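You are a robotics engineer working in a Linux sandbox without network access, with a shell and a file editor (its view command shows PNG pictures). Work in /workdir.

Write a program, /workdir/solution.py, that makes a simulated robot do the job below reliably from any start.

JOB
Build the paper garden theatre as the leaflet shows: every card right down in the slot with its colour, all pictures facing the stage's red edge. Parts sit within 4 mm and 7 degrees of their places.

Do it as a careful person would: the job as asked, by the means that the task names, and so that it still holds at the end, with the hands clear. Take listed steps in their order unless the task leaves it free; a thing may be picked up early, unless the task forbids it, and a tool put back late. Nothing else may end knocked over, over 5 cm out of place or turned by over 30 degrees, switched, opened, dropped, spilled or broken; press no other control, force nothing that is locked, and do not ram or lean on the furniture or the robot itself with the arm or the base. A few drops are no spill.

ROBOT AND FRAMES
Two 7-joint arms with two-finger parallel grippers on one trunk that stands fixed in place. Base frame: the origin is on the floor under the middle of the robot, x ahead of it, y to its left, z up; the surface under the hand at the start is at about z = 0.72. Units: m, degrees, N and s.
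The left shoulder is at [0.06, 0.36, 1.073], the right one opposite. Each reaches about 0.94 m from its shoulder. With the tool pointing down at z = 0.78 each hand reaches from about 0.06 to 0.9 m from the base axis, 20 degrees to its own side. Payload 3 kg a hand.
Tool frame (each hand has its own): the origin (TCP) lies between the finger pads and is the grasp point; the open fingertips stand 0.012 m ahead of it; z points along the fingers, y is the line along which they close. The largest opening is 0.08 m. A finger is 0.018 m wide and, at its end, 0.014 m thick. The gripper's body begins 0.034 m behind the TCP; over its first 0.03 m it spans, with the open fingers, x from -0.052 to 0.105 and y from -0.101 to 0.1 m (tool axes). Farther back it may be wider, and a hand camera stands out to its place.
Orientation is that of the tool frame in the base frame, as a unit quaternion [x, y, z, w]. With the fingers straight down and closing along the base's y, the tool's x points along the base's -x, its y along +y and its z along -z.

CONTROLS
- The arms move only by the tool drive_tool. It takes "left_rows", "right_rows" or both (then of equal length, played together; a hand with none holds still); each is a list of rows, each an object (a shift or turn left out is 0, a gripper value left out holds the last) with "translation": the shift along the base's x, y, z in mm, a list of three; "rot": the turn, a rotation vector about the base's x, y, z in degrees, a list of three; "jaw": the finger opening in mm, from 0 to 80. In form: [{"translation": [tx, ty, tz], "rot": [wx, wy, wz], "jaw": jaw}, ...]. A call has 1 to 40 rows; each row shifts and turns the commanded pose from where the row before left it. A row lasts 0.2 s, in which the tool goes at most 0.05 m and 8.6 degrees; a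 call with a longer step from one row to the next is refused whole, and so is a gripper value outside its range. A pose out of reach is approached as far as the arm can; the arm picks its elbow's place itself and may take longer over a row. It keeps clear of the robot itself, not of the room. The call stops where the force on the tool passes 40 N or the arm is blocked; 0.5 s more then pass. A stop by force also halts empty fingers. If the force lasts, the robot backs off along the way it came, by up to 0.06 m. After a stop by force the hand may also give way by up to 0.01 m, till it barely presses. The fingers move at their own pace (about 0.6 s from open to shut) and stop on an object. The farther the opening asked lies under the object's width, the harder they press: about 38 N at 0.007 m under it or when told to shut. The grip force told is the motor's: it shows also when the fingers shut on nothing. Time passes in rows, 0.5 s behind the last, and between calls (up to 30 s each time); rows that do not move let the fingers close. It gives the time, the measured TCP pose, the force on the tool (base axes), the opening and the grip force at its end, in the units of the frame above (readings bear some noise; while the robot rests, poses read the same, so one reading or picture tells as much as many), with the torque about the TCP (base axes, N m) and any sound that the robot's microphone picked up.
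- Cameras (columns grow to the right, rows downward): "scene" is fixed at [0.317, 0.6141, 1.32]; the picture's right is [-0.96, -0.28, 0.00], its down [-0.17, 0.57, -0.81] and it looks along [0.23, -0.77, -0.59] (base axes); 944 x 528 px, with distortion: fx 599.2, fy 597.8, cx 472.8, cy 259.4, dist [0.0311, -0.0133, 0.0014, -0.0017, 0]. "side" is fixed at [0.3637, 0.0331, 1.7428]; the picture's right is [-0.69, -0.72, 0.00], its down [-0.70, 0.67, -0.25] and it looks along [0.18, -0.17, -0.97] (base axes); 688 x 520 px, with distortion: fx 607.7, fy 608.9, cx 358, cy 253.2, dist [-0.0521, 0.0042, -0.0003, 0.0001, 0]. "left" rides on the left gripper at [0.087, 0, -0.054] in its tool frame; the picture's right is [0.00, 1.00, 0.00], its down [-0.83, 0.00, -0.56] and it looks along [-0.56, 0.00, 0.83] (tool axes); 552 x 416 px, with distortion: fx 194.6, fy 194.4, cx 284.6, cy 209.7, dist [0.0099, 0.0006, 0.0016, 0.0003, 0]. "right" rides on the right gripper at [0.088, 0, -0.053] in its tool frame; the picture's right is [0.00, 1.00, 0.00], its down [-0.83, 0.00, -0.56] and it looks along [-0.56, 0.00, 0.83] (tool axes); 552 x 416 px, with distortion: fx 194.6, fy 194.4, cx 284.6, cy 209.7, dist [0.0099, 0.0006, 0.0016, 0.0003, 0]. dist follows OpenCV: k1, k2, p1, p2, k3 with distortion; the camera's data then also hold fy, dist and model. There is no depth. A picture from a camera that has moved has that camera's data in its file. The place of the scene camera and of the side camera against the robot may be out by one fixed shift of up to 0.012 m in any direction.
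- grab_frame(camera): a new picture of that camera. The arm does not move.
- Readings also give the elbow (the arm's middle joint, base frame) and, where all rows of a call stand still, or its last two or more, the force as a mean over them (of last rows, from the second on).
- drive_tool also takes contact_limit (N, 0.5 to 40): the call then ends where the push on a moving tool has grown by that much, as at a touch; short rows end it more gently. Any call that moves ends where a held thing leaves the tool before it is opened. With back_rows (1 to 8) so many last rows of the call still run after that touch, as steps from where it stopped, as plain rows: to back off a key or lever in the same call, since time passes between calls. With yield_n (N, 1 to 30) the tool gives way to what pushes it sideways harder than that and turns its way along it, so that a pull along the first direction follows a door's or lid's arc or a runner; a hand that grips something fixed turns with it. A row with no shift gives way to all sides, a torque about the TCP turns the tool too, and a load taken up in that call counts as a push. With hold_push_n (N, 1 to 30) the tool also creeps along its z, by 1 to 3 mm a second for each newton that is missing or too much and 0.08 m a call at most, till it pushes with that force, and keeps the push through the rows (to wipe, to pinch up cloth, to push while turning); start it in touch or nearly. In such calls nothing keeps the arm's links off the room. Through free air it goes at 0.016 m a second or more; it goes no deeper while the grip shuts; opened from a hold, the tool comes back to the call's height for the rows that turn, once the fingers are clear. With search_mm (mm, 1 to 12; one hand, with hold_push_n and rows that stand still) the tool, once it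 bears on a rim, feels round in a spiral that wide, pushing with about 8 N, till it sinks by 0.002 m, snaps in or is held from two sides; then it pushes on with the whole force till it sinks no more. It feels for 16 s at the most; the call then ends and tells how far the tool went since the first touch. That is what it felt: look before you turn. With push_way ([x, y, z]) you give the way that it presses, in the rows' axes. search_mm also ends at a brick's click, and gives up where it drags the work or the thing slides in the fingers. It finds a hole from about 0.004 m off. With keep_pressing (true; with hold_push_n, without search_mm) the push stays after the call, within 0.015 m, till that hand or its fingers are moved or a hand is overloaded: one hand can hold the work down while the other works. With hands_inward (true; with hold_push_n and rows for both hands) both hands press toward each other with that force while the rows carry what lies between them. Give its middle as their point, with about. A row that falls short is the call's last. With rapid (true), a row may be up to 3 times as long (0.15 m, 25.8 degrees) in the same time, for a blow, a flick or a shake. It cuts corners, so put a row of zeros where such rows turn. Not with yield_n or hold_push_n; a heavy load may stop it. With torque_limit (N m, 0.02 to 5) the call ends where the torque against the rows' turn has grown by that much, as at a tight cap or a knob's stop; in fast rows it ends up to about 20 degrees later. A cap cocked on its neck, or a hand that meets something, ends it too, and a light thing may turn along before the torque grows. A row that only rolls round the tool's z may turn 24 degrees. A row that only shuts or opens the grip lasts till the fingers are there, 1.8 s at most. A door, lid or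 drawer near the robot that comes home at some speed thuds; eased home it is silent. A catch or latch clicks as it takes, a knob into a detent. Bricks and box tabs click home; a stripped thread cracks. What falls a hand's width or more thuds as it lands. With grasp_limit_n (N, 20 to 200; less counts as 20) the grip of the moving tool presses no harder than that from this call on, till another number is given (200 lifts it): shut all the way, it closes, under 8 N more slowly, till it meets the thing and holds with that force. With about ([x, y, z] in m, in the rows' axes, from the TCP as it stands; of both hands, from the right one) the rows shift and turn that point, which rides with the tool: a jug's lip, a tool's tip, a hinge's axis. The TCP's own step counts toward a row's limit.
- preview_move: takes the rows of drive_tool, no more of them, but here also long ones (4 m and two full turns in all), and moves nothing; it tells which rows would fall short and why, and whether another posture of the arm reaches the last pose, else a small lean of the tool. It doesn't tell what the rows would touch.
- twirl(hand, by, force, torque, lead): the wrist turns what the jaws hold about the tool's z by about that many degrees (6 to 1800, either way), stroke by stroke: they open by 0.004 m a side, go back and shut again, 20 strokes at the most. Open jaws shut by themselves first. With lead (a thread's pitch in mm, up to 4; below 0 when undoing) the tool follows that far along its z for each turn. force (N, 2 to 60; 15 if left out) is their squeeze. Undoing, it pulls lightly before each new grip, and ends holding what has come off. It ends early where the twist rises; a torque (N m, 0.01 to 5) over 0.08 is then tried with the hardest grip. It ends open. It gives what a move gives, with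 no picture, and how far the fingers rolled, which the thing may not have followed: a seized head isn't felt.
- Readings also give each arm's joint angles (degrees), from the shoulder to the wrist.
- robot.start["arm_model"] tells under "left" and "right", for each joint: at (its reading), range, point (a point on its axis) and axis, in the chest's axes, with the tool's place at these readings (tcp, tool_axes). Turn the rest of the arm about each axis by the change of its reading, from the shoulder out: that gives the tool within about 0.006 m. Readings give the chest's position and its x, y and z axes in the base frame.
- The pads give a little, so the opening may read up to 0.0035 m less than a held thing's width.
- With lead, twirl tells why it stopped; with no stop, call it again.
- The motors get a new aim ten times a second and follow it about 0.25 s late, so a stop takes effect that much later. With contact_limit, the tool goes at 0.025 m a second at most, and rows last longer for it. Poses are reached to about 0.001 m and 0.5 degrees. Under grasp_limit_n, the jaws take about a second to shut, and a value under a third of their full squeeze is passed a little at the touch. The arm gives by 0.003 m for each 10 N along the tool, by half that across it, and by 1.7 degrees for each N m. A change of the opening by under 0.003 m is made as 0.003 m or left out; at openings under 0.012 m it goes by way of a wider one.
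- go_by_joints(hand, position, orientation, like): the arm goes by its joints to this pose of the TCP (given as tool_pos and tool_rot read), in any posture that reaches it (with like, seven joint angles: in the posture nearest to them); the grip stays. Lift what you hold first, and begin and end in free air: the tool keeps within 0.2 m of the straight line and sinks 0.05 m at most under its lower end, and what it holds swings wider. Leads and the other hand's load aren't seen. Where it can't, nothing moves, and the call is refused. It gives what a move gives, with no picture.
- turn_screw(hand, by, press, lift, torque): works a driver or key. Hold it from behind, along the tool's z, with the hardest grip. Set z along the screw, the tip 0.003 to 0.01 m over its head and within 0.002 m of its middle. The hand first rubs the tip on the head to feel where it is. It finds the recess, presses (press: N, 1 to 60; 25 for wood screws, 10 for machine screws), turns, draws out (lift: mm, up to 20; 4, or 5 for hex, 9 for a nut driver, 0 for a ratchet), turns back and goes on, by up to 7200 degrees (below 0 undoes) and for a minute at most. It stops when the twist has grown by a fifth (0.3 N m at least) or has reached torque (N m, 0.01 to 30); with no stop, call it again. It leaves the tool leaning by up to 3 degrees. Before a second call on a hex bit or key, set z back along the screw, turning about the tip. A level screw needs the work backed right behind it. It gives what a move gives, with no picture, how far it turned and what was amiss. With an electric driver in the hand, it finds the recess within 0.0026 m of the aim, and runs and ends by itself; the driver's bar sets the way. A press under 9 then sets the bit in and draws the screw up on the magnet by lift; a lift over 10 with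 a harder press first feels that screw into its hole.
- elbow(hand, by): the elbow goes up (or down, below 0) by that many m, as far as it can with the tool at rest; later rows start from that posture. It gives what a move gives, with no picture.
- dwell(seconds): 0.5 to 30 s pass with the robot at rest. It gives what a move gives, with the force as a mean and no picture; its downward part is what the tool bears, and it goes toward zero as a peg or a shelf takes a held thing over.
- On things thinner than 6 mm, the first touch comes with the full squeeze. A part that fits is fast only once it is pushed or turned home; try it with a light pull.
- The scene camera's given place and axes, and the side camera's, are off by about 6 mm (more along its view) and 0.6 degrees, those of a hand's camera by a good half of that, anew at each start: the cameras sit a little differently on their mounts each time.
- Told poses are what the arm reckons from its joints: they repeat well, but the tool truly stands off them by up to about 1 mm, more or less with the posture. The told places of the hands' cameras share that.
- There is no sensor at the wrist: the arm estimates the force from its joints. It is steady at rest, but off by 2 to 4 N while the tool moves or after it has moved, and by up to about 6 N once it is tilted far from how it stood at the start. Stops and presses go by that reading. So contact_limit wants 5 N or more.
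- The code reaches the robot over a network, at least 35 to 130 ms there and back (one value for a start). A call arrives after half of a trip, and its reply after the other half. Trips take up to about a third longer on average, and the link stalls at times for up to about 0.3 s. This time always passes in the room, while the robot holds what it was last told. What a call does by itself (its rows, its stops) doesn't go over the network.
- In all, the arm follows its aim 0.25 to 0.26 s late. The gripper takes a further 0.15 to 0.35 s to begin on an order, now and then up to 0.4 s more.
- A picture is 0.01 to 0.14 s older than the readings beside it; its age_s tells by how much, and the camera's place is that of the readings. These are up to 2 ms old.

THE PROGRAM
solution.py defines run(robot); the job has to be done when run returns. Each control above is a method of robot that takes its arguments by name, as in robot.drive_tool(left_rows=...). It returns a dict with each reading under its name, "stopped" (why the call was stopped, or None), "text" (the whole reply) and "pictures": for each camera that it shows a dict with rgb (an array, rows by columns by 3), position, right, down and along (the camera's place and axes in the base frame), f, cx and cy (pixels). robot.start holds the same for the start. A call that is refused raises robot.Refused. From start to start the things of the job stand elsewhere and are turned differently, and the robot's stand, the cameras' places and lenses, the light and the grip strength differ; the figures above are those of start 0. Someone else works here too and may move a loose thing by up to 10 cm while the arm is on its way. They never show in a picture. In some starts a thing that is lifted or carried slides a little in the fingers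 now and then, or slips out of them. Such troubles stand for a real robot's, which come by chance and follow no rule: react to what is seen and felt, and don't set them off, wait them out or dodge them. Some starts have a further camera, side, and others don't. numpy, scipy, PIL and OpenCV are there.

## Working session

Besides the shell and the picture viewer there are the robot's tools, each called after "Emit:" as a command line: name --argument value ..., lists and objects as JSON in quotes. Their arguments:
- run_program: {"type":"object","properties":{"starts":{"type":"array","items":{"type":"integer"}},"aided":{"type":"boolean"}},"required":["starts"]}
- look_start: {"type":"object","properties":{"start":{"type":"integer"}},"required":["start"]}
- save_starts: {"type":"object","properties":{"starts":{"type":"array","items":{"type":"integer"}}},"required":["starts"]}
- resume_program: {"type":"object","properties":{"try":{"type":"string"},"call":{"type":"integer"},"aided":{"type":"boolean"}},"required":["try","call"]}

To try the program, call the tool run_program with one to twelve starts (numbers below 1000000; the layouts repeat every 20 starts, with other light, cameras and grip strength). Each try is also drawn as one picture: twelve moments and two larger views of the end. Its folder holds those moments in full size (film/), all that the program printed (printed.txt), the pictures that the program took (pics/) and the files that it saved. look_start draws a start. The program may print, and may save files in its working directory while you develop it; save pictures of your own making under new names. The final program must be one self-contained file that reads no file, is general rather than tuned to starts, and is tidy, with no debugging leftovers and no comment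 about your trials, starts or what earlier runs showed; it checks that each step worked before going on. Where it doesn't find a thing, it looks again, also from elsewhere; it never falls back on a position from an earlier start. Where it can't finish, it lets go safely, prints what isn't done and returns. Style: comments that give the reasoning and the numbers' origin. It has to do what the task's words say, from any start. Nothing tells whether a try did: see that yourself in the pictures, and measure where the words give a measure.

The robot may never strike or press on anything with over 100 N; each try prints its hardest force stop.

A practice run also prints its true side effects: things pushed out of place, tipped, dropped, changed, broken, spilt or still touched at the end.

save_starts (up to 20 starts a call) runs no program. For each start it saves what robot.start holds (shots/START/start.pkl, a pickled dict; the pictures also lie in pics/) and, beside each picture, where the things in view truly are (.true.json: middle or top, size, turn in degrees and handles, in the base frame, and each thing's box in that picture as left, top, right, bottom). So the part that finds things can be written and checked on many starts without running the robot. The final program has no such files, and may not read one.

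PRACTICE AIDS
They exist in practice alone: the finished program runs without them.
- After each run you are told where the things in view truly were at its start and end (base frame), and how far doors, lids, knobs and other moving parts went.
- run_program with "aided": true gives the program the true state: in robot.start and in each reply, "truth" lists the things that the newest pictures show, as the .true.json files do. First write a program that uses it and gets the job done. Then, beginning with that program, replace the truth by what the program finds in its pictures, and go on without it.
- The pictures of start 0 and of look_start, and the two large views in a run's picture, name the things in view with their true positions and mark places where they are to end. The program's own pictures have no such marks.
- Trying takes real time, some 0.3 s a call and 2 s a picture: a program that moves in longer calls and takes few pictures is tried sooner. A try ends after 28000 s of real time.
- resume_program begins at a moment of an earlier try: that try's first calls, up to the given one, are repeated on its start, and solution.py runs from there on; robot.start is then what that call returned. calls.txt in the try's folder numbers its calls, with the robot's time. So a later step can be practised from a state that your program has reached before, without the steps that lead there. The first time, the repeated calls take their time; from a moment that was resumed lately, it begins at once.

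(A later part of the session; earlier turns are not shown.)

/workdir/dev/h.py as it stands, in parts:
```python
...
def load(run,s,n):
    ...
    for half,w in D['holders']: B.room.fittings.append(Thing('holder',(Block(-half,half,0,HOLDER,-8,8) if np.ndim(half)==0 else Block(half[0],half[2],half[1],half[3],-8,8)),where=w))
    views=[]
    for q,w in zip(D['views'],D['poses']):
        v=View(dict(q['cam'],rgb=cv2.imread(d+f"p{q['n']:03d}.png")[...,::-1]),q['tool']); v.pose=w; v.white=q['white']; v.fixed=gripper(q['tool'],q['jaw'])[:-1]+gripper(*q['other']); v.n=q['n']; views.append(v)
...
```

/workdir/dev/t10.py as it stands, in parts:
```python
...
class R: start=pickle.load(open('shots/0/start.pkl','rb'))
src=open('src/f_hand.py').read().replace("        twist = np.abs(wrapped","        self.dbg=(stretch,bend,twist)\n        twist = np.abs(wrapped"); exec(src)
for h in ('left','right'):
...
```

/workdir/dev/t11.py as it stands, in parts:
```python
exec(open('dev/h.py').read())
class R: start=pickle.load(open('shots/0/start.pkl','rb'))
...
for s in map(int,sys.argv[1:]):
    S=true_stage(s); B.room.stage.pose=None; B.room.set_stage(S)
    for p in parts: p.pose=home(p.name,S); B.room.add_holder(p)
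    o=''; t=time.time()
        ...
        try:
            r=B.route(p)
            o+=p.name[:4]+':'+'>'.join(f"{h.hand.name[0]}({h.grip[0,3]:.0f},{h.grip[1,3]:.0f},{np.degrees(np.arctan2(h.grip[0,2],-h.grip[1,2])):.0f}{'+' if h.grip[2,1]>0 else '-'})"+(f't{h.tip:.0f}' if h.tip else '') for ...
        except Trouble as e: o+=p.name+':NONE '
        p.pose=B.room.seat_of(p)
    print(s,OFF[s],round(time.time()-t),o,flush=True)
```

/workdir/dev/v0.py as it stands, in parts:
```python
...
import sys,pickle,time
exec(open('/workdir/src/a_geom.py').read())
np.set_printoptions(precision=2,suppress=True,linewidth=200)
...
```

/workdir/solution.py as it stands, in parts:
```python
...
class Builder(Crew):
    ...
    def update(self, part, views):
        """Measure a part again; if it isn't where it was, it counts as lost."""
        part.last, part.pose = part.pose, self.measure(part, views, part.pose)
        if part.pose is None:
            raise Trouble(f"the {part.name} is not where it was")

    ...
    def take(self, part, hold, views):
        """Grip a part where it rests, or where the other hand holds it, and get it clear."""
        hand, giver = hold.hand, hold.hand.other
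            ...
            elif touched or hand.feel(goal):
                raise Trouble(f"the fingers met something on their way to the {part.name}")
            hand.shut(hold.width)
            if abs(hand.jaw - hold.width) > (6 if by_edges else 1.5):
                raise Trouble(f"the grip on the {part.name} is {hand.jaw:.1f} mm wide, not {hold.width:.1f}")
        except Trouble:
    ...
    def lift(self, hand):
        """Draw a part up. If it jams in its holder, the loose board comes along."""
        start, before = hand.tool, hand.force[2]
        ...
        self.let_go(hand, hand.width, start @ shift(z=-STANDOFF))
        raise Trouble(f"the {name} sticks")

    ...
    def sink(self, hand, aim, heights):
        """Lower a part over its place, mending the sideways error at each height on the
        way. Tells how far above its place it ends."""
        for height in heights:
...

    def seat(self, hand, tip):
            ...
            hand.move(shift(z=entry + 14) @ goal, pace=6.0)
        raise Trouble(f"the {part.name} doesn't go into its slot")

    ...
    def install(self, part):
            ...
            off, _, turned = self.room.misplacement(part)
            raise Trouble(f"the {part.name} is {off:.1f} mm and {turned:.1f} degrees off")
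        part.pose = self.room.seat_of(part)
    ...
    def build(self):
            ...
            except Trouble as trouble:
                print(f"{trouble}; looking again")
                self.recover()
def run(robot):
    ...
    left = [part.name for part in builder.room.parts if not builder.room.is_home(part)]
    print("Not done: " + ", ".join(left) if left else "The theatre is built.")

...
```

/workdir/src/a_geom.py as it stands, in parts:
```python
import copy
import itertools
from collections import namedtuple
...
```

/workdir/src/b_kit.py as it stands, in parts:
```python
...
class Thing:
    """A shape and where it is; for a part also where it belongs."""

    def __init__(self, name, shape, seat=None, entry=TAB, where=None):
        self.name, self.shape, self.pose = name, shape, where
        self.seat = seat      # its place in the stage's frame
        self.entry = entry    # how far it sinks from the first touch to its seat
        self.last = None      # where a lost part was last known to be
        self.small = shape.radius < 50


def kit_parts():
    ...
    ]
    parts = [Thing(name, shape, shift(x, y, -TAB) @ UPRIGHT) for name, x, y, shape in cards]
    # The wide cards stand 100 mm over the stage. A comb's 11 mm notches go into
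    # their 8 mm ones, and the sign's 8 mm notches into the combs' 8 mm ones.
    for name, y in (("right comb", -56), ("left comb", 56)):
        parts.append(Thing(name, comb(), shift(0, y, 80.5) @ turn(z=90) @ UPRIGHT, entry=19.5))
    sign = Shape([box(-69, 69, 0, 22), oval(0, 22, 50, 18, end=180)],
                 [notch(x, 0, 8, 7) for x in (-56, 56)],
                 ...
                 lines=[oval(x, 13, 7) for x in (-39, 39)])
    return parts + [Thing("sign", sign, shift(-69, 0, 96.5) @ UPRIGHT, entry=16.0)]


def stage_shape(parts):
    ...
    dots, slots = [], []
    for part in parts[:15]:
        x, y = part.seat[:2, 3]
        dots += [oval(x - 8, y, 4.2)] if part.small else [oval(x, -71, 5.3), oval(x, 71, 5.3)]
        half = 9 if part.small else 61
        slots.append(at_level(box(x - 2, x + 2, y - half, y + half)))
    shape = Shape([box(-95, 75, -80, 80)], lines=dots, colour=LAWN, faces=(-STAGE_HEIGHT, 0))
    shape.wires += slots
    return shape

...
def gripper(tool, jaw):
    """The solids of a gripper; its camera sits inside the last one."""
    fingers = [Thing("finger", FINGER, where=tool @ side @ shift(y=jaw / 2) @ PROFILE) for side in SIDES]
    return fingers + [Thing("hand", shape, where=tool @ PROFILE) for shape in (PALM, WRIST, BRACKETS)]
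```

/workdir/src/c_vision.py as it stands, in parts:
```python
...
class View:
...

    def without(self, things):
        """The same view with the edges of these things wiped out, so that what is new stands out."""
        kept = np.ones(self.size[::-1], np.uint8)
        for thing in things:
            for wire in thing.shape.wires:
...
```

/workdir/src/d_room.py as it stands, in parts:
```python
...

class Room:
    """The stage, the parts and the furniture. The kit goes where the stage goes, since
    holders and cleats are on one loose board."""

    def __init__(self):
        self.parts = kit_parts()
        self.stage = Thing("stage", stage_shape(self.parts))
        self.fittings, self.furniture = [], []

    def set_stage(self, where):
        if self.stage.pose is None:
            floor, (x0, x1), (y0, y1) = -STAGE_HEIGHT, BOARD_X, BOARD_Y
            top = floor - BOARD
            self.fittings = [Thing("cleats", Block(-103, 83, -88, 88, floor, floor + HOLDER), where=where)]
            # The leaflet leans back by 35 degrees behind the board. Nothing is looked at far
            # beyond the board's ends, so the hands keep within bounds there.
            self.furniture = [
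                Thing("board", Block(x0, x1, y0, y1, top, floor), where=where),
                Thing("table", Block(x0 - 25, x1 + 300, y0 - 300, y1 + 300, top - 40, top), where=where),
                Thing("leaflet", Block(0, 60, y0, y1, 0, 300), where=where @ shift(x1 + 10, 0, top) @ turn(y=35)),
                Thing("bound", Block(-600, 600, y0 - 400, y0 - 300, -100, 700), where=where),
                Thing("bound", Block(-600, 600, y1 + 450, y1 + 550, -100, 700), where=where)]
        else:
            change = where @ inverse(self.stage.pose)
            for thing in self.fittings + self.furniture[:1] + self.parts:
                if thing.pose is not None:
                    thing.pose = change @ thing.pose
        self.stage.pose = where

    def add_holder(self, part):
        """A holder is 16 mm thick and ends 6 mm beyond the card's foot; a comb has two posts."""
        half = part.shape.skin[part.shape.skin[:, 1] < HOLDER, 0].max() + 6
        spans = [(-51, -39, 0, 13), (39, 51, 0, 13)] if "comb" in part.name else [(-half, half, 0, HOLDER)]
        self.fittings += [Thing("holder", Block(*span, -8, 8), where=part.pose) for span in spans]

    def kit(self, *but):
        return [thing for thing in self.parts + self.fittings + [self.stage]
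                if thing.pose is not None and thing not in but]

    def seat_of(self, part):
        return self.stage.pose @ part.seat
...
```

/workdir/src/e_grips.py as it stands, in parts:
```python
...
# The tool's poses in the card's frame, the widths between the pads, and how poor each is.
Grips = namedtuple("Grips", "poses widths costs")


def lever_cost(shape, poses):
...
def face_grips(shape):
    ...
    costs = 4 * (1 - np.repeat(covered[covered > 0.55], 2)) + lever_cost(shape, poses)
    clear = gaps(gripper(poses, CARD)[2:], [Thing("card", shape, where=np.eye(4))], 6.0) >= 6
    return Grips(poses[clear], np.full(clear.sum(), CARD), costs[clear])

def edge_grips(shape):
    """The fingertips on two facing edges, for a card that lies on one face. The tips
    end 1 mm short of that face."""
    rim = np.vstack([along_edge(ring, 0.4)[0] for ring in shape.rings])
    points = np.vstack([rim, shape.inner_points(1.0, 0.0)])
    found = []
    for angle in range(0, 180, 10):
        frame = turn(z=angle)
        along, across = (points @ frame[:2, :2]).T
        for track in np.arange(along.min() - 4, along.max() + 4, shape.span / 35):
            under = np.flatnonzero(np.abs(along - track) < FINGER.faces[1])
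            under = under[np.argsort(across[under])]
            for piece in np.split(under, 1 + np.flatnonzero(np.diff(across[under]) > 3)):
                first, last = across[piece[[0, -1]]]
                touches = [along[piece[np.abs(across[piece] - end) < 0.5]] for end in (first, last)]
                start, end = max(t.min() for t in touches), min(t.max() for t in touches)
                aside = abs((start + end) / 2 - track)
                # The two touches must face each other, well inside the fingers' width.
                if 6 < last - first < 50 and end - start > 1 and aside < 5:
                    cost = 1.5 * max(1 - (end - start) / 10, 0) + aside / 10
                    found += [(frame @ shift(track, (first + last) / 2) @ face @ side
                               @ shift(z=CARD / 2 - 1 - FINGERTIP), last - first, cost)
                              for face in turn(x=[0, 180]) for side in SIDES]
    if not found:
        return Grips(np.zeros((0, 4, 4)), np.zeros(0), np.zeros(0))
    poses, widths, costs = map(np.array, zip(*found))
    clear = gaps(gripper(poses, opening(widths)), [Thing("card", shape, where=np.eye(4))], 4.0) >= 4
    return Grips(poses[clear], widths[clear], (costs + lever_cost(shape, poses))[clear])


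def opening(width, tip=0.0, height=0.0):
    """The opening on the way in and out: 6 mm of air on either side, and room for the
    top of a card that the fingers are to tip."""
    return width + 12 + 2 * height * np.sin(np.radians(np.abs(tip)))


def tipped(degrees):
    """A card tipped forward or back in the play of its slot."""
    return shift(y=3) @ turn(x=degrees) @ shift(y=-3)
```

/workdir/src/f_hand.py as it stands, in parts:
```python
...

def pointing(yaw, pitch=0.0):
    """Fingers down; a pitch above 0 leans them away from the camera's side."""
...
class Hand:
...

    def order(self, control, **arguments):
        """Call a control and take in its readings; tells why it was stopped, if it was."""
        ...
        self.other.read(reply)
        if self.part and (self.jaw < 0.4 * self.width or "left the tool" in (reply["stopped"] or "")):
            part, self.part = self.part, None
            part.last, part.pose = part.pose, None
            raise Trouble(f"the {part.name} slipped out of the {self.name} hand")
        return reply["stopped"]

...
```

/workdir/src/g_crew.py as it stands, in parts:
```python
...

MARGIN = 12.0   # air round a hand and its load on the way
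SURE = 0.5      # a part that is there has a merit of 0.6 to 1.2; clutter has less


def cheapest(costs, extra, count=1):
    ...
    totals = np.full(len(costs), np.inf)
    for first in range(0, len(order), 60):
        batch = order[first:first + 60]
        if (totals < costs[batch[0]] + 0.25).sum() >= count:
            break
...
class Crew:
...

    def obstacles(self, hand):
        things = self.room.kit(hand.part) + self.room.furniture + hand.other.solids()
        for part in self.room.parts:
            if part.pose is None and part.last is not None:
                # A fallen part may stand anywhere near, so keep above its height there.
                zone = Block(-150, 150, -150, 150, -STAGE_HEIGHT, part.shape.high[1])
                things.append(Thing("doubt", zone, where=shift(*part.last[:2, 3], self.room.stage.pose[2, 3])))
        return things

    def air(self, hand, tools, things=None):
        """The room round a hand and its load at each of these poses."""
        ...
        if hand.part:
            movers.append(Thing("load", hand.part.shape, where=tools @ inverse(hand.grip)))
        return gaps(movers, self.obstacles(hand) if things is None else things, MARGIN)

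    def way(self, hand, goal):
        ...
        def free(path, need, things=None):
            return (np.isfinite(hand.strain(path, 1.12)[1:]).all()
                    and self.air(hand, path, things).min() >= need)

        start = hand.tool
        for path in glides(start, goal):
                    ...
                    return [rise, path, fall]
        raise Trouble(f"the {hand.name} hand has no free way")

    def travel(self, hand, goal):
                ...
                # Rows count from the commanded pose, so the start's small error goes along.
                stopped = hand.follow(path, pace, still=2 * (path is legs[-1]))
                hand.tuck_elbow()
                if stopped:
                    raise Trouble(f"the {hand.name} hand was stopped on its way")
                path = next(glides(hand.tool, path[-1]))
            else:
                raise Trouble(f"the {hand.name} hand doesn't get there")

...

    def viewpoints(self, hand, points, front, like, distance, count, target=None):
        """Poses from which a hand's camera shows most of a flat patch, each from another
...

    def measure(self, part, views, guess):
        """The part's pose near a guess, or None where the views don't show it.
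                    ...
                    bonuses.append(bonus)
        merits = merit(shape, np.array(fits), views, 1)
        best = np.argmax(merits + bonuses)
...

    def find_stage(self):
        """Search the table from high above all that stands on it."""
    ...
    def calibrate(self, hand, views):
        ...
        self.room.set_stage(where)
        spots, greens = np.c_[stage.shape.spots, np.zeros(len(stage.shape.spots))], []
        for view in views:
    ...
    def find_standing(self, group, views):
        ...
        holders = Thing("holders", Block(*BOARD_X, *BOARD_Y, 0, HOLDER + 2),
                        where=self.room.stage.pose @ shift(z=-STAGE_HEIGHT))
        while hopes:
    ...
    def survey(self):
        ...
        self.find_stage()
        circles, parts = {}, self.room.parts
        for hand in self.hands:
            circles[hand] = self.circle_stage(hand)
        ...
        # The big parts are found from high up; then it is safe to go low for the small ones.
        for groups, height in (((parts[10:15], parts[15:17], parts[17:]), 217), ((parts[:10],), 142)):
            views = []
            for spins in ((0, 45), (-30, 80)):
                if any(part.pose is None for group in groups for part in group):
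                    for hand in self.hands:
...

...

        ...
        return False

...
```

View /workdir/v/a.png

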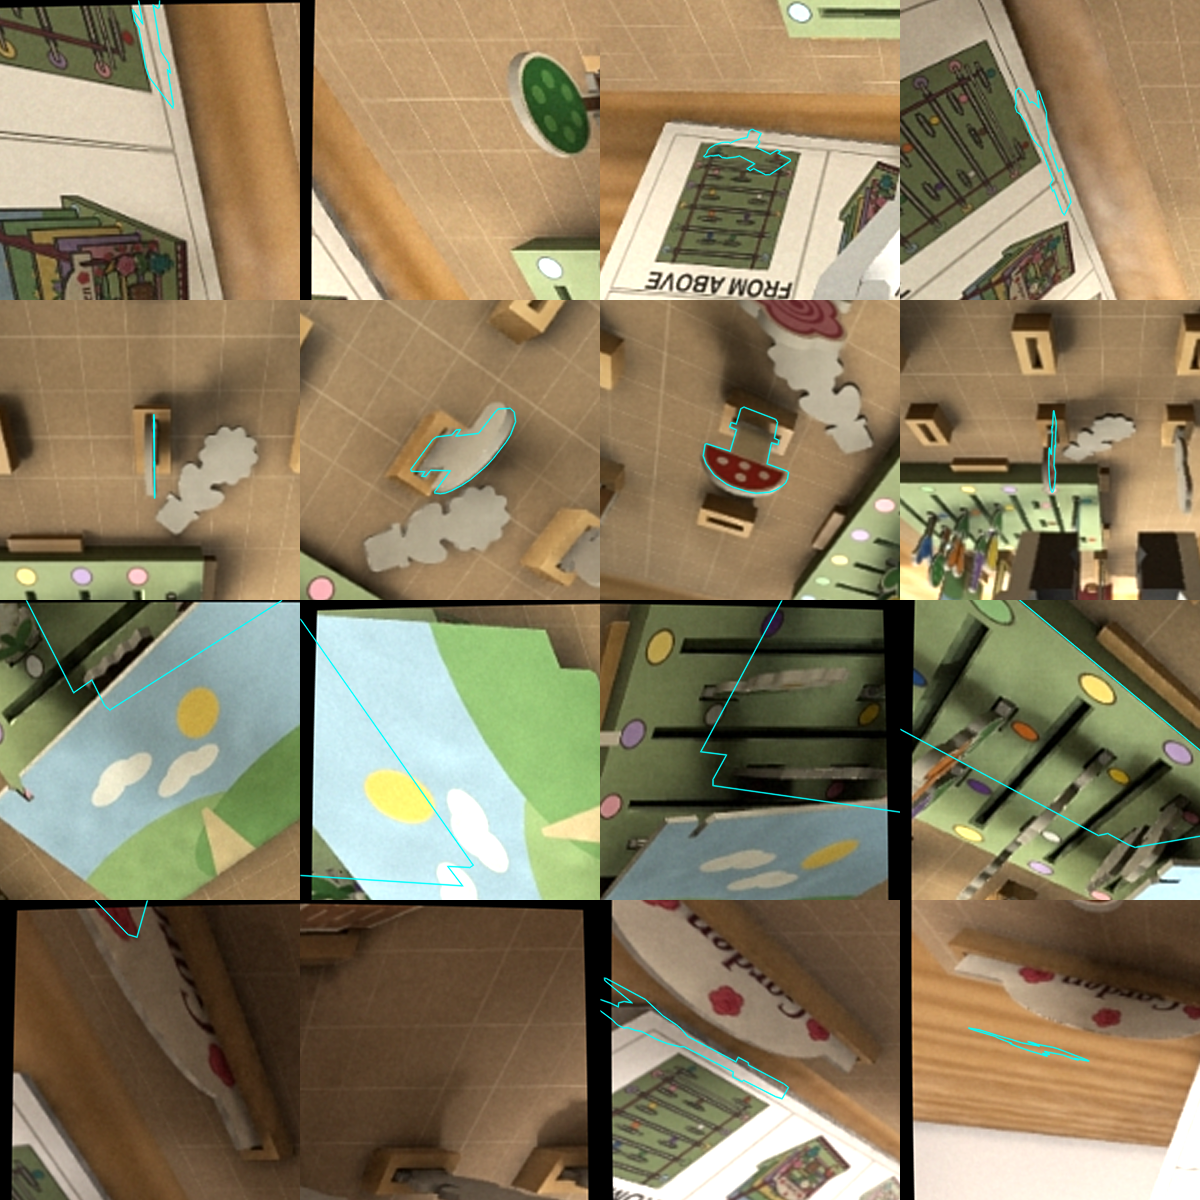

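```bash
cd /workdir; cp -r src /tmp/src_old; python3 - <<'E'
exec(open('dev/ed.py').read())
ed('c_vision.py','''    def without(self, things):
        """The same view with the edges of these things wiped out, so that what is new stands out."""
        kept = np.ones(self.size[::-1], np.uint8)
        for thing in things:''','''    def without(self, things, blank):
        """The same view without the edges of these things and without all of a blank one,
        so that what is new stands out."""
        kept = cv2.resize(np.uint8(copy.copy(self).cover([blank]).depth > 9999), self.size.tolist())
        for thing in things:''')
ed('b_kit.py','''    """A shape and where it is; for a part also where it belongs."""

    def __init__(self, name, shape, seat=None, entry=TAB, where=None):
        self.name, self.shape, self.pose = name, shape, where
        self.seat = seat      # its place in the stage's frame
        self.entry = entry    # how far it sinks from the first touch to its seat
        self.last = None      # where a lost part was last known to be
        self.small = shape.radius < 50
''','''    """A shape and where it is."""

    def __init__(self, name, shape, where=None):
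        self.name, self.shape, self.pose = name, shape, where


# A place for a part in the stage's frame, and how far the part sinks into it.
Slot = namedtuple("Slot", "pose entry")


class Part(Thing):
    """A card of the kit. Its pose is None while it isn't known."""

    def __init__(self, name, kind, shape, seat):
        super().__init__(name, shape)
        self.kind, self.seat = kind, seat
        self.holder = None   # the slot that it came from
        self.last = None     # where it was known to be before
''','''    parts = [Thing(name, shape, shift(x, y, -TAB) @ UPRIGHT) for name, x, y, shape in cards]
''','''    parts = [Part(name, "figure" if shape.span < 100 else "wide", shape, Slot(shift(x, y, -TAB) @ UPRIGHT, TAB))
             for name, x, y, shape in cards]
''','''        parts.append(Thing(name, comb(), shift(0, y, 80.5) @ turn(z=90) @ UPRIGHT, entry=19.5))
''','''        parts.append(Part(name, "comb", comb(), Slot(shift(0, y, 80.5) @ turn(z=90) @ UPRIGHT, 19.5)))
''','''    return parts + [Thing("sign", sign, shift(-69, 0, 96.5) @ UPRIGHT, entry=16.0)]
''','''    return parts + [Part("sign", "sign", sign, Slot(shift(-69, 0, 96.5) @ UPRIGHT, 16.0))]
''','''    for part in parts[:15]:
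        x, y = part.seat[:2, 3]
        dots += [oval(x - 8, y, 4.2)] if part.small else [oval(x, -71, 5.3), oval(x, 71, 5.3)]
        half = 9 if part.small else 61
        slots.append(at_level(box(x - 2, x + 2, y - half, y + half)))
''','''    for part in parts:
        x, y = part.seat.pose[:2, 3]
        if part.kind == "figure":
            dots.append(oval(x - 8, y, 4.2))
            slots.append(box(x - 2, x + 2, y - 9, y + 9))
        elif part.kind == "wide":
            dots += [oval(x, -71, 5.3), oval(x, 71, 5.3)]
            slots.append(box(x - 2, x + 2, -61, 61))
''','''    shape.wires += slots
''','''    shape.wires += map(at_level, slots)
''','''[Thing("finger", FINGER, where=tool @ side''','''[Thing("finger", FINGER, tool @ side''','''[Thing("hand", shape, where=tool @ PROFILE)''','''[Thing("hand", shape, tool @ PROFILE)''')
s=open('src/d_room.py').read()
s=s[:s.index('class Room:')]+'''class Room:
    """The stage, the parts and the furniture. The kit goes where the stage goes, since
    holders and cleats are on one loose board."""

    def __init__(self):
        self.parts = kit_parts()
        self.stage = Thing("stage", stage_shape(self.parts))
        floor, top, (x0, x1), (y0, y1) = -STAGE_HEIGHT, -STAGE_HEIGHT - BOARD, BOARD_X, BOARD_Y
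        self.fittings = [Thing("cleats", Block(-103, 83, -88, 88, floor, floor + HOLDER), np.eye(4))]
        self.board = Thing("board", Block(x0, x1, y0, y1, top, floor), np.eye(4))
        self.table = Thing("table", Block(x0 - 25, x1 + 300, y0 - 300, y1 + 300, top - 40, top), np.eye(4))
        # The leaflet leans back by 35 degrees behind the board. Nothing is looked at far
        # beyond the board's ends, so the hands keep within bounds there.
        self.leaflet = Thing("leaflet", Block(0, 60, y0, y1, 0, 300), shift(x1 + 10, 0, top) @ turn(y=35))
        bounds = [Thing("bound", Block(-600, 600, y, y + 100, -100, 700), np.eye(4)) for y in (y0 - 400, y1 + 450)]
        self.furniture = [self.board, self.table, self.leaflet] + bounds

    def set_stage(self, where):
        if self.stage.pose is None:
            change, moved = where, self.fittings + self.furniture
        else:
            change, moved = where @ inverse(self.stage.pose), self.fittings + [self.board] + self.parts
        for thing in moved:
            if thing.pose is not None:
                thing.pose = change @ thing.pose
        self.stage.pose = where

    def add_holder(self, part):
        """A holder is 16 mm thick and ends 6 mm beyond the card's foot; a comb has two posts."""
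        half = part.shape.skin[part.shape.skin[:, 1] < HOLDER, 0].max() + 6
        spans = [(-51, -39, 0, 13), (39, 51, 0, 13)] if part.kind == "comb" else [(-half, half, 0, HOLDER)]
        self.fittings += [Thing("holder", Block(*span, -8, 8), part.pose) for span in spans]
        # The holders stand square to the stage.
        own = inverse(self.stage.pose) @ part.pose
        part.holder = Slot(pose([*own[:2, 3], -STAGE_HEIGHT], own[:3, :3].round()), HOLDER)

    def of_kind(self, *kinds):
        return [part for part in self.parts if part.kind in kinds]

    def kit(self, *but):
        return [thing for thing in self.parts + self.fittings + [self.stage]
                if thing.pose is not None and thing not in but]

    def pose_of(self, slot):
        return self.stage.pose @ slot.pose

    def misplacement(self, part, slot):
        """How far a part's middle is from its place, how far above it, and its turn.
        A comb has no picture and is the same either way round."""
        there = self.pose_of(slot)
        off = place(part.pose, part.shape.middle) - place(there, part.shape.middle)
        ways = turn(y=[0, 180 if part.kind == "comb" else 0])
        return norm(off), off[2], angle_between(part.pose @ ways, there).min()

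    def sits_in(self, part, slot):
        """The job allows 4 mm and 7 degrees. A wide card that is right down may lean in the
        play of its slot, which takes up to 3.4 mm of that until the combs set it upright."""
        return part.pose is not None and np.all(np.less(self.misplacement(part, slot), (3.9, 2, 6)))

    def is_home(self, part):
        return self.sits_in(part, part.seat)

    def heights(self, corner, but):
        """How high things reach, in cells of 2 mm from a corner on."""
        heights = np.zeros((400, 400), np.float32)
        outlines = [place(thing.pose, thing.shape.skin) for thing in self.kit(but) + [self.board, self.table]]
        for points in sorted(outlines, key=lambda points: points[:, 2].max()):
            cv2.fillConvexPoly(heights, cv2.convexHull(np.int32((points[:, :2] - corner) / 2)), float(points[:, 2].max()))
        return heights

    def fallen_poses(self, part, spots, dice):
        """A random pose of a fallen part over each spot, let down onto what is there."""
        shape, count, corner = part.shape, len(spots), spots.mean(0) - 400
        # It may lie flat, lean a little or steeply, or stay on an edge; if so, it most
        # likely still faces as it did.
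        kind = dice.choice(5, count, p=(0.25, 0.15, 0.2, 0.1, 0.3))
        slope = np.choose(kind, (0, dice.uniform(3, 30, count), dice.uniform(30, 90, count), 90, 90))
        x, y = (self.pose_of(part.seat) if part.last is None else part.last)[:2, 2]
        yaw = np.where(kind == 4, dice.normal(np.degrees(np.arctan2(x, -y)), 6, count), dice.uniform(0, 360, count))
        poses = (shift(*spots.T) @ turn(z=yaw) @ turn(x=slope) @ turn(z=dice.uniform(0, 360, count))
                 @ turn(y=[0, 180])[dice.integers(2, size=count)] @ pose(-shape.middle))
        points = place(poses, at_level(np.vstack([shape.edges["coarse"][0], shape.spots[::3]])))
        cells = np.int32((points[..., :2] - corner) / 2)
        poses[:, 2, 3] += (self.heights(corner, part)[cells[..., 1], cells[..., 0]] - points[..., 2]).max(1) + CARD / 2
        return poses

    def spot_fallen(self, part, centre, views):
        """Poses near a place that explain what is new in the views, best first, with merits."""
        shape, dice, count = part.shape, np.random.default_rng(1), 10000
        poses, merits = np.zeros((0, 4, 4)), np.zeros(0)
        # A wrong turn at the right place still fits in part, so later draws go there.
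        for draw in range(24):
            if draw < 6 or draw % 3 == 0:
                spots = dice.normal(centre[:2], 55, (count, 2))
            else:
                spots = dice.normal(place(poses, shape.middle)[dice.integers(300, size=count), :2], shape.span / 8)
            drawn = self.fallen_poses(part, spots[norm(spots - centre[:2]) < 140], dice)
            poses, merits = np.r_[poses, drawn], np.r_[merits, merit(shape, drawn, views, 5)]
            best = np.argsort(-merits)[:3000]
            poses, merits = poses[best], merits[best]
        spread, apart = np.array([4, 4, 4, 8, 8, 8]), shape.span / 12
        poses, merits = climb(shape, best_apart(shape, poses, merits, 400, apart), views, spread, (5, 4, 3), 30)
        # It may also have dropped straight into a slot.
        slots = [slot for other in self.of_kind(part.kind) for slot in (other.seat, other.holder) if slot]
        slots = np.array([self.pose_of(slot) for slot in slots])
        poses = np.r_[best_apart(shape, poses, merits, 40, apart),
                      best_apart(shape, slots, merit(shape, slots, views, 3), 3, apart)]
        poses, merits = climb(shape, poses, views, 0.7 * spread, (4, 3, 3, 2, 2, 1, 1, 0))
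        sunk = gaps([Thing("hope", shape, poses)], self.kit(part) + self.furniture) < -3
        return poses, merits - 0.15 * sunk
'''
open('src/d_room.py','w').write(s)

s=open('src/e_grips.py').read()
a,b=s.index('def edge_grips'),s.index('def opening')
s=s[:a]+'''def edge_grips(shape):
    """The fingertips on two facing edges, for a card that lies on one face. The tips end
    1 mm short of that face; the hand may lean either way, to keep clear of things."""
    rim = np.vstack([along_edge(ring, 0.4)[0] for ring in shape.rings])
    points = np.vstack([rim, shape.inner_points(1.0, 0.0)])
    found = []
    for angle in range(0, 180, 10):
        frame = turn(z=angle)
        along, across = (points @ frame[:2, :2]).T
        for track in np.arange(along.min() - 4, along.max() + 4, shape.span / 24):
            under = np.flatnonzero(np.abs(along - track) < FINGER.faces[1])
            under = under[np.argsort(across[under])]
            for piece in np.split(under, 1 + np.flatnonzero(np.diff(across[under]) > 3)):
                first, last = across[piece[[0, -1]]]
                touches = [along[piece[np.abs(across[piece] - end) < 0.5]] for end in (first, last)]
                start, end = max(t.min() for t in touches), min(t.max() for t in touches)
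                aside = (start + end) / 2 - track
                # The two touches must face each other, well inside the fingers' width.
                if not (6 < last - first < 50 and end - start > 1 and abs(aside) < 5):
                    continue
                cost = 1.5 * max(1 - (end - start) / 10, 0) + abs(aside) / 10
                # A leaning finger touches with its lowest corner, which goes between those ends.
                for pitch, roll in grid([0, 20, -20, 40, -40, 60, -60] if abs(aside) < 2 else [0], [0, 14, -14]):
                    corner = (-np.sign(pitch) * 7, np.sign(roll) * (last - first) / 2, FINGERTIP)
                    lean = turn(y=pitch) @ turn(x=roll)
                    x, _, z = place(lean, corner)
                    hold = shift(-x * bool(pitch), 0, CARD / 2 - 1 - z) @ lean
                    hold[1, 3] -= place(hold, (0, 0, FINGERTIP))[1]
                    spot = frame @ shift(track + aside * bool(pitch), (first + last) / 2)
                    found += [(spot @ face @ hold @ side, (last - first) * np.cos(np.radians(roll)),
                               cost + abs(pitch) / 40 + abs(roll) / 20) for face in FACES for side in SIDES]
    if not found:
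        return Grips(np.zeros((0, 4, 4)), np.zeros(0), np.zeros(0))
    poses, widths, costs = map(np.array, zip(*found))
    clear = gaps(gripper(poses, opening(widths)), [Thing("card", shape, np.eye(4))], 3.0) >= 3
    return Grips(poses[clear], widths[clear], (costs + lever_cost(shape, poses))[clear])


'''+s[b:]
s=s.replace('where=np.eye(4)','np.eye(4)').replace('''Grips = namedtuple("Grips", "poses widths costs")
''','''Grips = namedtuple("Grips", "poses widths costs")
FACES = turn(x=[0, 180])
''')
open('src/e_grips.py','w').write(s)

ed('f_hand.py','''def pointing(yaw''','''class NoWay(Trouble):
    """A hand can't get to where it is wanted, and stands safely short of it."""


def pointing(yaw''','''    def order(self, control''','''    def forearm(self, tools):
        """Points along the forearm, from the wrist toward a raised elbow."""
        wrist = place(tools, (0, 0, -207))[..., None, :]
        elbow = self.shoulder + 0.3 * (wrist - self.shoulder) + 270 * UP
        return wrist + np.array([[0], [0.3], [0.6]]) * (elbow - wrist)

    def arm_gap(self, tools):
        """By how much the forearms stay over 220 mm apart; nearer, the robot holds back."""
        return norm(self.forearm(tools)[..., None, :] - self.other.forearm(self.other.tool)).min((-1, -2)) - 220

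    def order(self, control''','''        if self.part and (self.jaw < 0.4 * self.width or "left the tool" in (reply["stopped"] or "")):
            part, self.part = self.part, None
            part.last, part.pose = part.pose, None
            raise Trouble(f"the {part.name} slipped out of the {self.name} hand")
''','''        for hand in (self, self.other):
            if hand.part and (hand.jaw < 0.4 * hand.width or "left the tool" in (reply["stopped"] or "")):
                part, hand.part = hand.part, None
                part.last, part.pose = part.pose, None
                raise Trouble(f"the {part.name} slipped out of the {hand.name} hand")
''')

ed('g_crew.py','''MARGIN = 12.0   # air round a hand and its load on the way
''','''MARGIN = 12.0   # air round a hand and its load on the way
SAG = 12.0      # more of it under the load, which may hang lower than it was taken
''','''    for first in range(0, len(order), 60):
        batch = order[first:first + 60]
        if (totals''','''    for batch in np.split(order, 60 * np.arange(1, 60) ** 2):
        if not len(batch) or (totals''','''                zone = Block(-150, 150, -150, 150, -STAGE_HEIGHT, part.shape.high[1])
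                things.append(Thing("doubt", zone, where=shift(*part.last[:2, 3], self.room.stage.pose[2, 3])))
''','''                zone = Block(-150, 150, -150, 150, -STAGE_HEIGHT, part.shape.span - TAB)
                x, y, _ = place(part.last, part.shape.middle)
                things.append(Thing("doubt", zone, shift(x, y, self.room.stage.pose[2, 3])))
''','''    def air(self, hand, tools, things=None):''','''    def air(self, hand, tools, things=None, sag=SAG):''','''            movers.append(Thing("load", hand.part.shape, where=tools @ inverse(hand.grip)))
''','''            movers += [Thing("load", hand.part.shape, shift(z=-z) @ tools @ inverse(hand.grip)) for z in {0, sag}]
''','''            return (np.isfinite(hand.strain(path, 1.12)[1:]).all()
                    and self.air(hand, path, things).min() >= need)
''','''            return (np.isfinite(hand.strain(path, 1.12)[1:]).all()
                    and hand.arm_gap(path).min() >= min(hand.arm_gap(np.array([start, goal])).min() - 5, 0)
                    and self.air(hand, path, things).min() >= need)
''','''        raise Trouble(f"the {hand.name} hand has no free way")''','''        raise NoWay(f"the {hand.name} hand has no free way")''',
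'''                stopped = hand.follow(path, pace, still=2 * (path is legs[-1]))
                hand.tuck_elbow()
                if stopped:
                    raise Trouble(f"the {hand.name} hand was stopped on its way")
''','''                before = hand.force
                stopped = hand.follow(path, pace, still=2 * (path is legs[-1]))
                # The board slides at 15 N, long before the robot would stop by itself.
                if stopped or norm(hand.force - before) > 11:
                    passed = np.argmin(distance_between(path, hand.tool) + angle_between(path, hand.tool))
                    hand.move(path[max(passed - 5, 0)], pace=12.0)
                    raise Trouble(f"the {hand.name} hand met something on its way")
                hand.tuck_elbow()
''','''                raise Trouble(f"the {hand.name} hand doesn't get there")''','''                raise NoWay(f"the {hand.name} hand doesn't get there")''')
s=open('src/g_crew.py').read()
a,b=s.index('    def viewpoints'),s.index('    def measure')
s=s[:a]+'''    def views_of(self, hand, points, front, like, distance, count, target=None):
        """Views that show most of a flat patch, each from another side, with the hand
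        turned as nearly 'like' a given pose as may be."""
        bearing, slope = np.radians(grid(np.arange(0, 360, 20), np.arange(-45, 76, 15)).T)
        ways = np.c_[np.cos(slope) * np.cos(bearing), np.cos(slope) * np.sin(bearing), np.sin(slope)]
        ways, far = np.tile(ways, (3, 1)), np.repeat([1.0, 1.3, 1.7], len(ways))
        eyes = points.mean(0) + ways * (distance * far)[:, None]
        clear = open_lines(eyes, points, self.room.kit(target) + self.room.furniture + hand.other.solids())
        turns = np.r_[like[None], pointing(*grid(np.arange(0, 360, 30), [-20, 0, 20, 40]).T)][:, :3, :3]
        tools = pose(eyes[:, None] - turns @ hand.eye[:3, 3], turns)
        # The picture ends 54 degrees to the sides and 47 up; the fingers begin 19 degrees down.
        x, y, z = np.moveaxis(place(inverse(tools @ hand.eye), points), -1, 0)
        shown = (clear[:, None] & (np.abs(x) < 1.15 * z) & (y > -0.85 * z) & (y < 0.22 * z)).mean(-1)
        eye, kind = np.nonzero((shown > 0.2) & (hand.arm_gap(tools) > 0))
        tools, facing = tools[eye, kind], ways[eye] @ front
        worth = shown[eye, kind] ** 2 * (0.2 + np.maximum(facing, -0.8 * facing)) / far[eye]
        costs = hand.strain(tools) / 5 + angle_between(tools, like) / 150 - np.log(worth)
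        views = []
        for _ in range(count + 4):
            best, _ = cheapest(costs, lambda i: np.where(self.air(hand, tools[i]) < MARGIN, np.inf, 0))
            if len(views) == count or not len(best):
                break
            try:
                views.append(self.view_from(hand, tools[best[0]]))
                costs[arccos(ways[eye] @ ways[eye[best[0]]]) < 40] = np.inf
            except NoWay:
                costs[distance_between(tools, tools[best[0]]) + angle_between(tools, tools[best[0]]) < 120] = np.inf
        if not views:
            raise NoWay(f"the {hand.name} hand finds no place to look from")
        return views

    def look(self, hand, part, where, like):
        """Two close views of a part that is taken to be at 'where'."""
        points = place(where, at_level(part.shape.edges["coarse"][0]))
        return self.views_of(hand, points, where[:3, 2], like, 85 + part.shape.span / 2, 2, part)

'''+s[b:]
a,b=s.index('        merits = merit(shape, np.array(fits), views, 1)'),s.index('    def find_stage')
s=s[:a]+'''        # Most outlines are the same from behind; the colours tell which face shows.
        fits += [where @ turn(y=180) for where in fits]
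        merits = merit(shape, np.array(fits), views, 1)
        best = np.argmax(merits + np.r_[bonuses, np.subtract(bonuses, 0.03)])
        return fits[best] if merits[best] > SURE else None

    def register(self, views, reach=36):
        """Measure the stage anew: the board is loose, and each posture has its own error.
        Its rows repeat every 30 mm, so the search goes at least that far."""
        stage, views = self.room.stage, self.screen(views, self.room.stage)
        x, y, yaw = grid(*[np.arange(-reach, reach + 1, 4)] * 2, np.arange(-reach // 12, reach // 12 + 1) * 3).T
        hopes = shortlist(stage.shape, [stage.pose @ shift(x, y) @ turn(z=yaw)], views, 4, 5, 15)
        hope = climb(stage.shape, hopes, views, np.array([3, 3, 0, 0, 0, 1.5]), (4, 3, 2, 1), 40)[0][0]
        fits = np.array([fit(stage.shape, guess, views, (3, 3, 0.5, 0.02, 0.02, 1), (10, 8, 6, 5, 4, 3, 3))[0]
                         for guess in (stage.pose, hope)])
        edges = rate(stage.shape, fits, views)[0]
        best = np.argmax(edges + (0.08, 0))
        if edges[best] < 0.3:
            raise Trouble("the stage is not where it was")
        self.room.set_stage(fits[best])

    def check_stage(self, hand):
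        """Look from high up whether the board has been moved."""
        points = place(self.room.stage.pose, at_level(self.room.stage.shape.spots, 60))
        self.register(self.views_of(hand, points, UP, hand.tool, 220, 2, self.room.stage), 120)

'''+s[b:]
s=s.replace('''        spots, greens = np.c_[stage.shape.spots, np.zeros(len(stage.shape.spots))], []''','''        spots, greens = at_level(stage.shape.spots), []''')
s=s.replace('''                        where=self.room.stage.pose @ shift(z=-STAGE_HEIGHT))''','''                        self.room.stage.pose @ shift(z=-STAGE_HEIGHT))''')
s=s.replace('''        circles, parts = {}, self.room.parts
''','''        circles = {}
''').replace('''        for groups, height in (((parts[10:15], parts[15:17], parts[17:]), 217), ((parts[:10],), 142)):
''','''        for kinds, height in ((("wide", "comb", "sign"), 217), (("figure",), 142)):
''').replace('''                if any(part.pose is None for group in groups for part in group):
''','''                if any(part.pose is None for part in self.room.of_kind(*kinds)):
''').replace('''                    for group in groups:
                        self.find_standing(group, views)
        for part in parts:
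''','''                    for kind in kinds:
                        self.find_standing(self.room.of_kind(kind), views)
        for part in self.room.parts:
''')
s=s[:s.index('    def likely_poses')]+'''    def search_near(self, part, centre):
        """Look for a fallen part round a place; tells whether it was found."""
        room, shape = self.room, part.shape
        hand = min(self.hands, key=lambda hand: norm(hand.shoulder - centre))
        self.park(hand.other)
        spots = centre[:2] + grid(*[np.linspace(-1, 1, 7) * (35 + shape.radius)] * 2)
        patch, views = at_level(spots, room.stage.pose[2, 3] + shape.radius / 2), []
        # From above for a card that lies, and from before and behind for one that stands.
        for front in (UP, room.pose_of(part.seat)[:3, 2] + UP / 4, -room.pose_of(part.seat)[:3, 2] + UP / 4):
            views += self.views_of(hand, patch, front, hand.tool, 130 + shape.span / 2, 2)
        fresh = lambda views: [view.without(room.kit(part), room.leaflet) for view in self.screen(views, part)]
        views = fresh(views)
        poses, merits = room.spot_fallen(part, centre, views)
        best = SURE
        for guess in best_apart(shape, poses[merits > SURE - 0.1], merits[merits > SURE - 0.1], 4, shape.span / 3):
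            # Only views that had no part in the choice can bear it out.
            close = fresh(self.look(hand, part, guess, hand.tool))
            where = self.measure(part, views + close, guess)
            proof = 0 if where is None else merit(shape, where[None], close, 1)[0]
            if proof > best:
                best, found = proof, where
            if best > SURE + 0.15:
                break
        if best > SURE:
            part.pose = found
        return best > SURE

    def hunt(self, part):
        """Look for a lost part where it was last, then all over the board."""
        tiles = place(self.room.stage.pose, grid([-130, 30], np.arange(-320, 321, 160), [0]))
        if part.last is not None:
            last = place(part.last, part.shape.middle)
            tiles = np.vstack([last, tiles[np.argsort(norm(tiles - last))]])
        for centre in tiles:
            with contextlib.suppress(NoWay):
                if self.search_near(part, centre):
                    return
        raise NoWay(f"the {part.name} is not to be found")
'''
open('src/g_crew.py','w').write(s)
ed('a_geom.py','import copy\n','import contextlib\nimport copy\n')
E
cat > src/h_route.py <<'E'


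# ---------------------------------------------------------------------------
# Which hand takes a part how
# ---------------------------------------------------------------------------

STANDOFF = 55.0   # from here the fingers come straight in
LIFT = 25.0       # enough to be out of any slot
TIGHT = 2.0       # the least air round the fingers: twice what a measured place may be off

# One hand's hold on a part. 'tip' is by how much the part is tipped as it is taken,
# 'meeting' where the other hand presents it, if it comes from there.
Hold = namedtuple("Hold", "hand grip width tip meeting")


def crowding(air):
    """What it costs to have only so many mm of room."""
    return np.where(air < TIGHT, np.inf, np.maximum(5.5 - air, 0) / 4)


class Site:
    """What each grip costs one hand where a part is taken or set. Loose things may be
    in the way, at the price of moving them first."""

    def __init__(self, hand, part, where, grips, fixed, loose=(), seating=False):
        # Out at arm's length a standing card may be tipped in the play of its slot. A wide
        # one jams in its holder then, so it may only be set that way.
        most = 9 if part.kind == "figure" else 4.5 * seating
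        tips = np.unique(most * (where[2, 1] > 0.95) * np.linspace(-1, 1, 7))
        tools = (where @ tipped(tips))[:, None] @ grips.poses
        costs = np.full(tools.shape[:2], np.inf)
        usable = (tools[..., 2, 2] < 0.1) & ((grips.widths == CARD) | (tips == 0)[:, None] & (not seating))
        costs[usable] = np.maximum(hand.strain(tools[usable]), hand.strain(shift(z=2 * LIFT) @ tools[usable]))
        costs += 2 * np.abs(tips)[:, None] / max(most, 1)
        choice = costs.argmin(0), np.arange(len(grips.poses))
        self.tools, self.costs, self.tips = tools[choice], costs[choice], tips[choice[0]]
        self.widths, self.fixed, self.loose, self.seating = grips.widths, fixed, loose, seating
        self.jaws = opening(grips.widths, self.tips, 0 if seating else part.shape.high[1])
        self.known = np.full(len(self.costs), np.nan)

    def solids(self, which):
        """The gripper at these grips, and on its ways to and from them."""
        # Fingertips that take a card by its edges are meant to touch what it lies on.
        tools = shift(z=3.0 * (self.widths[which] > CARD)) @ self.tools[which]
        stages = [tools, shift(z=LIFT / 2) @ tools, shift(z=LIFT) @ tools]
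        if not self.seating:
            stages += [tools @ shift(z=-STANDOFF / 2), tools @ shift(z=-STANDOFF)]
        return gripper(np.concatenate(stages), np.tile(self.jaws[which], len(stages)))

    def air(self, which, things):
        return gaps(self.solids(which), things, 5.5).reshape(-1, len(which)).min(0)

    def crowding(self, which):
        new = which[np.isnan(self.known[which])]
        if len(new):
            self.known[new] = crowding(self.air(new, self.fixed))
        new = new[np.isfinite(self.known[new])]
        for thing in self.loose if len(new) else ():
            self.known[new] += np.minimum(crowding(self.air(new, [thing])), 4)
        return self.known[which]


class Route:
    """The holds that bring a part from where it is into a slot: one if that can be, else
    with one or two hand-overs, as for a card that lies flat and is first taken by its edges.
    There are no holds if there is no way."""

    def __init__(self, crew, part, slot, grips, loose):
        self.room, self.part, self.things = crew.room, part, crew.room.kit(part) + crew.room.furniture
        holder = crew.holder_of(part)
        if holder:
            grips = Grips(*map(np.concatenate, zip(([holder.grip], [holder.width], [0.0]), grips)))
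        self.grips, self.by_faces = grips, np.where(grips.widths > CARD, np.inf, grips.costs)
        fixed = [thing for thing in self.things if thing not in loose]
        self.picks = {hand: Site(hand, part, part.pose, grips, fixed, loose) for hand in crew.hands}
        self.seats = {hand: Site(hand, part, crew.room.pose_of(slot), grips, self.things, seating=True)
                      for hand in crew.hands}
        if holder:
            # The grip that it has is the only first one, and costs nothing more.
            for pick in self.picks.values():
                pick.costs[:], pick.known[:], pick.tips[:] = np.inf, 0, 0
            self.picks[holder].costs[0] = 0
        _, self.holds, self.tip = min(self.direct() or self.handed_over() or [(0, [], 0)], key=lambda way: way[0])
        self.blockers = []
        if self.holds and loose:
            pick = self.picks[self.holds[0].hand]
            first = np.flatnonzero((grips.poses == self.holds[0].grip).all((1, 2)))[:1]
            self.blockers = [thing for thing in loose if pick.air(first, [thing])[0] < TIGHT]
            self.needed = [Thing("hand", solid.shape, where) for solid in pick.solids(first) for where in solid.pose]

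    def hold(self, hand, index, meeting=None):
        tip = self.picks[hand].tips[index] if meeting is None else 0.0
        return Hold(hand, self.grips.poses[index], self.grips.widths[index], tip, meeting)

    def direct(self):
        ways = []
        for hand, pick in self.picks.items():
            seat = self.seats[hand]
            best, total = cheapest(self.by_faces + pick.costs + seat.costs,
                                   lambda i: pick.crowding(i) + seat.crowding(i))
            ways += [(cost, [self.hold(hand, i)], seat.tips[i]) for i, cost in zip(best, total)]
        return ways

    def varied(self, costs, extra, count):
        """The cheapest grips that clearly differ from each other, with their totals."""
        costs, poses = costs.copy(), self.grips.poses
        for _ in range(count):
            best, total = cheapest(costs, extra)
            if not len(best):
                return
            yield best[0], total[0]
            costs[(distance_between(poses, poses[best[0]]) < self.part.shape.span / 8)
                  & (angle_between(poses, poses[best[0]]) < 25)] = np.inf

    def sharing(self, hold, which):
        """What it costs to take these grips while the other hand has its hold."""
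        poses, giver = self.grips.poses[which], opening(hold.width)
        takers = gripper(np.concatenate([poses, poses @ shift(z=-20)]), opening(CARD))
        air = gaps(takers, gripper(hold.grip, giver) + gripper(hold.grip @ shift(z=-20), giver), 10.0)
        return crowding(air.reshape(2, -1).min(0) - 2)

    def meeting(self, hold, grip):
        """Where the two hands can meet with ease, over the free front of the board, each
        pointing toward the other; with what that costs."""
        right, left = (hold.grip, grip)[::-hold.hand.side]
        across = unit(right[:3, 2] - left[:3, 2])
        down = unit(right[:3, 2] + left[:3, 2] + 0.01 * np.cross(across, right[:3, 1] + 0.1 * right[:3, 0]))
        frame = pose((right[:3, 3] + left[:3, 3]) / 2, np.c_[np.cross(down, across), across, -down])
        y, z, yaw, roll, pitch = grid([0, -50, 50], [130, 170, 210, 250], [0, -25, 25], [0, -20, 20],
                                      np.arange(0, 360, 20)).T
        poses = (pose(place(self.room.stage.pose, np.c_[0 * y - 125, y, z]))
                 @ turn(z=yaw) @ turn(x=roll) @ turn(y=pitch) @ inverse(frame))
        costs = z / 300 + sum(np.maximum(hand.strain(poses @ g), hand.strain(poses @ g @ shift(z=-STANDOFF)))
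                              for hand, g in ((hold.hand, hold.grip), (hold.hand.other, grip)))

        def cramped(i):
            movers = gripper(poses[i] @ hold.grip, 80) + gripper(poses[i] @ grip, 80)
            movers.append(Thing("load", self.part.shape, poses[i]))
            return np.where(gaps(movers, self.things, MARGIN + SAG) < MARGIN + SAG, np.inf, 0)

        best, total = cheapest(costs, cramped)
        return (poses[best[0]], total[0]) if len(best) else (None, np.inf)

    def onward(self, hold, total, last):
        """Holds in which the other hand can take over, and then seat the part if it is the last."""
        hand, seat = hold.hand.other, self.seats[hold.hand.other]
        # Fingers that point the same way can't both be there.
        costs = np.where(self.grips.poses[:, :3, 2] @ hold.grip[:3, 2] > 0.3, np.inf, self.by_faces)
        extra = lambda i: self.sharing(hold, i) + (seat.crowding(i) if last else 0)
        for index, cost in self.varied(costs + (seat.costs if last else 0), extra, 3 if last else 6):
            meeting, strain = self.meeting(hold, self.grips.poses[index])
            if meeting is not None:
                yield self.hold(hand, index, meeting), total + cost + strain / 2, seat.tips[index]

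    def handed_over(self):
        firsts = [(self.hold(hand, index), cost) for hand, pick in self.picks.items()
                  for index, cost in self.varied(self.grips.costs + pick.costs, pick.crowding, 6)]
        firsts.sort(key=lambda first: first[1])
        ways = [(total, [first, last], tip) for first, cost in firsts
                for last, total, tip in self.onward(first, cost, True)]
        for first, cost in firsts:
            ways = ways or [(total, [first, middle, last], tip)
                            for middle, more, _ in self.onward(first, cost, False)
                            for last, total, tip in self.onward(middle, more, True)]
        return ways
E
cat > src/i_job.py <<'E'


# ---------------------------------------------------------------------------
# The job
# ---------------------------------------------------------------------------

TRIES = 12   # setbacks that one part may have


class Builder(Crew):

    def __init__(self, robot):
        super().__init__(robot)
        self.grips = {}
        self.tasks = []      # parts with their slots; each waits for those after it
        self.wedged = set()  # parts that were in the way and couldn't be moved

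    def holder_of(self, part):
        return next((hand for hand in self.hands if hand.part is part), None)

    def route(self, part, slot):
        """A route that leaves all else alone, or else one that has other cards moved first."""
        if part not in self.grips:
            self.grips[part] = Grips(*map(np.concatenate, zip(face_grips(part.shape), edge_grips(part.shape))))
        busy = self.wedged | {task[0] for task in self.tasks}
        for loose in ([], [other for other in self.room.parts if other.pose is not None and other not in busy]):
            route = Route(self, part, slot, self.grips[part], loose)
            if route.holds:
                return route
        raise NoWay(f"there is no way to get the {part.name} from where it is into its slot")

    def clearing(self, route):
        """The task that takes one card out of a route's way: into an empty holder, which
        keeps to the leaflet's order, or failing that into its own slot."""
        room, part = self.room, route.blockers[-1]
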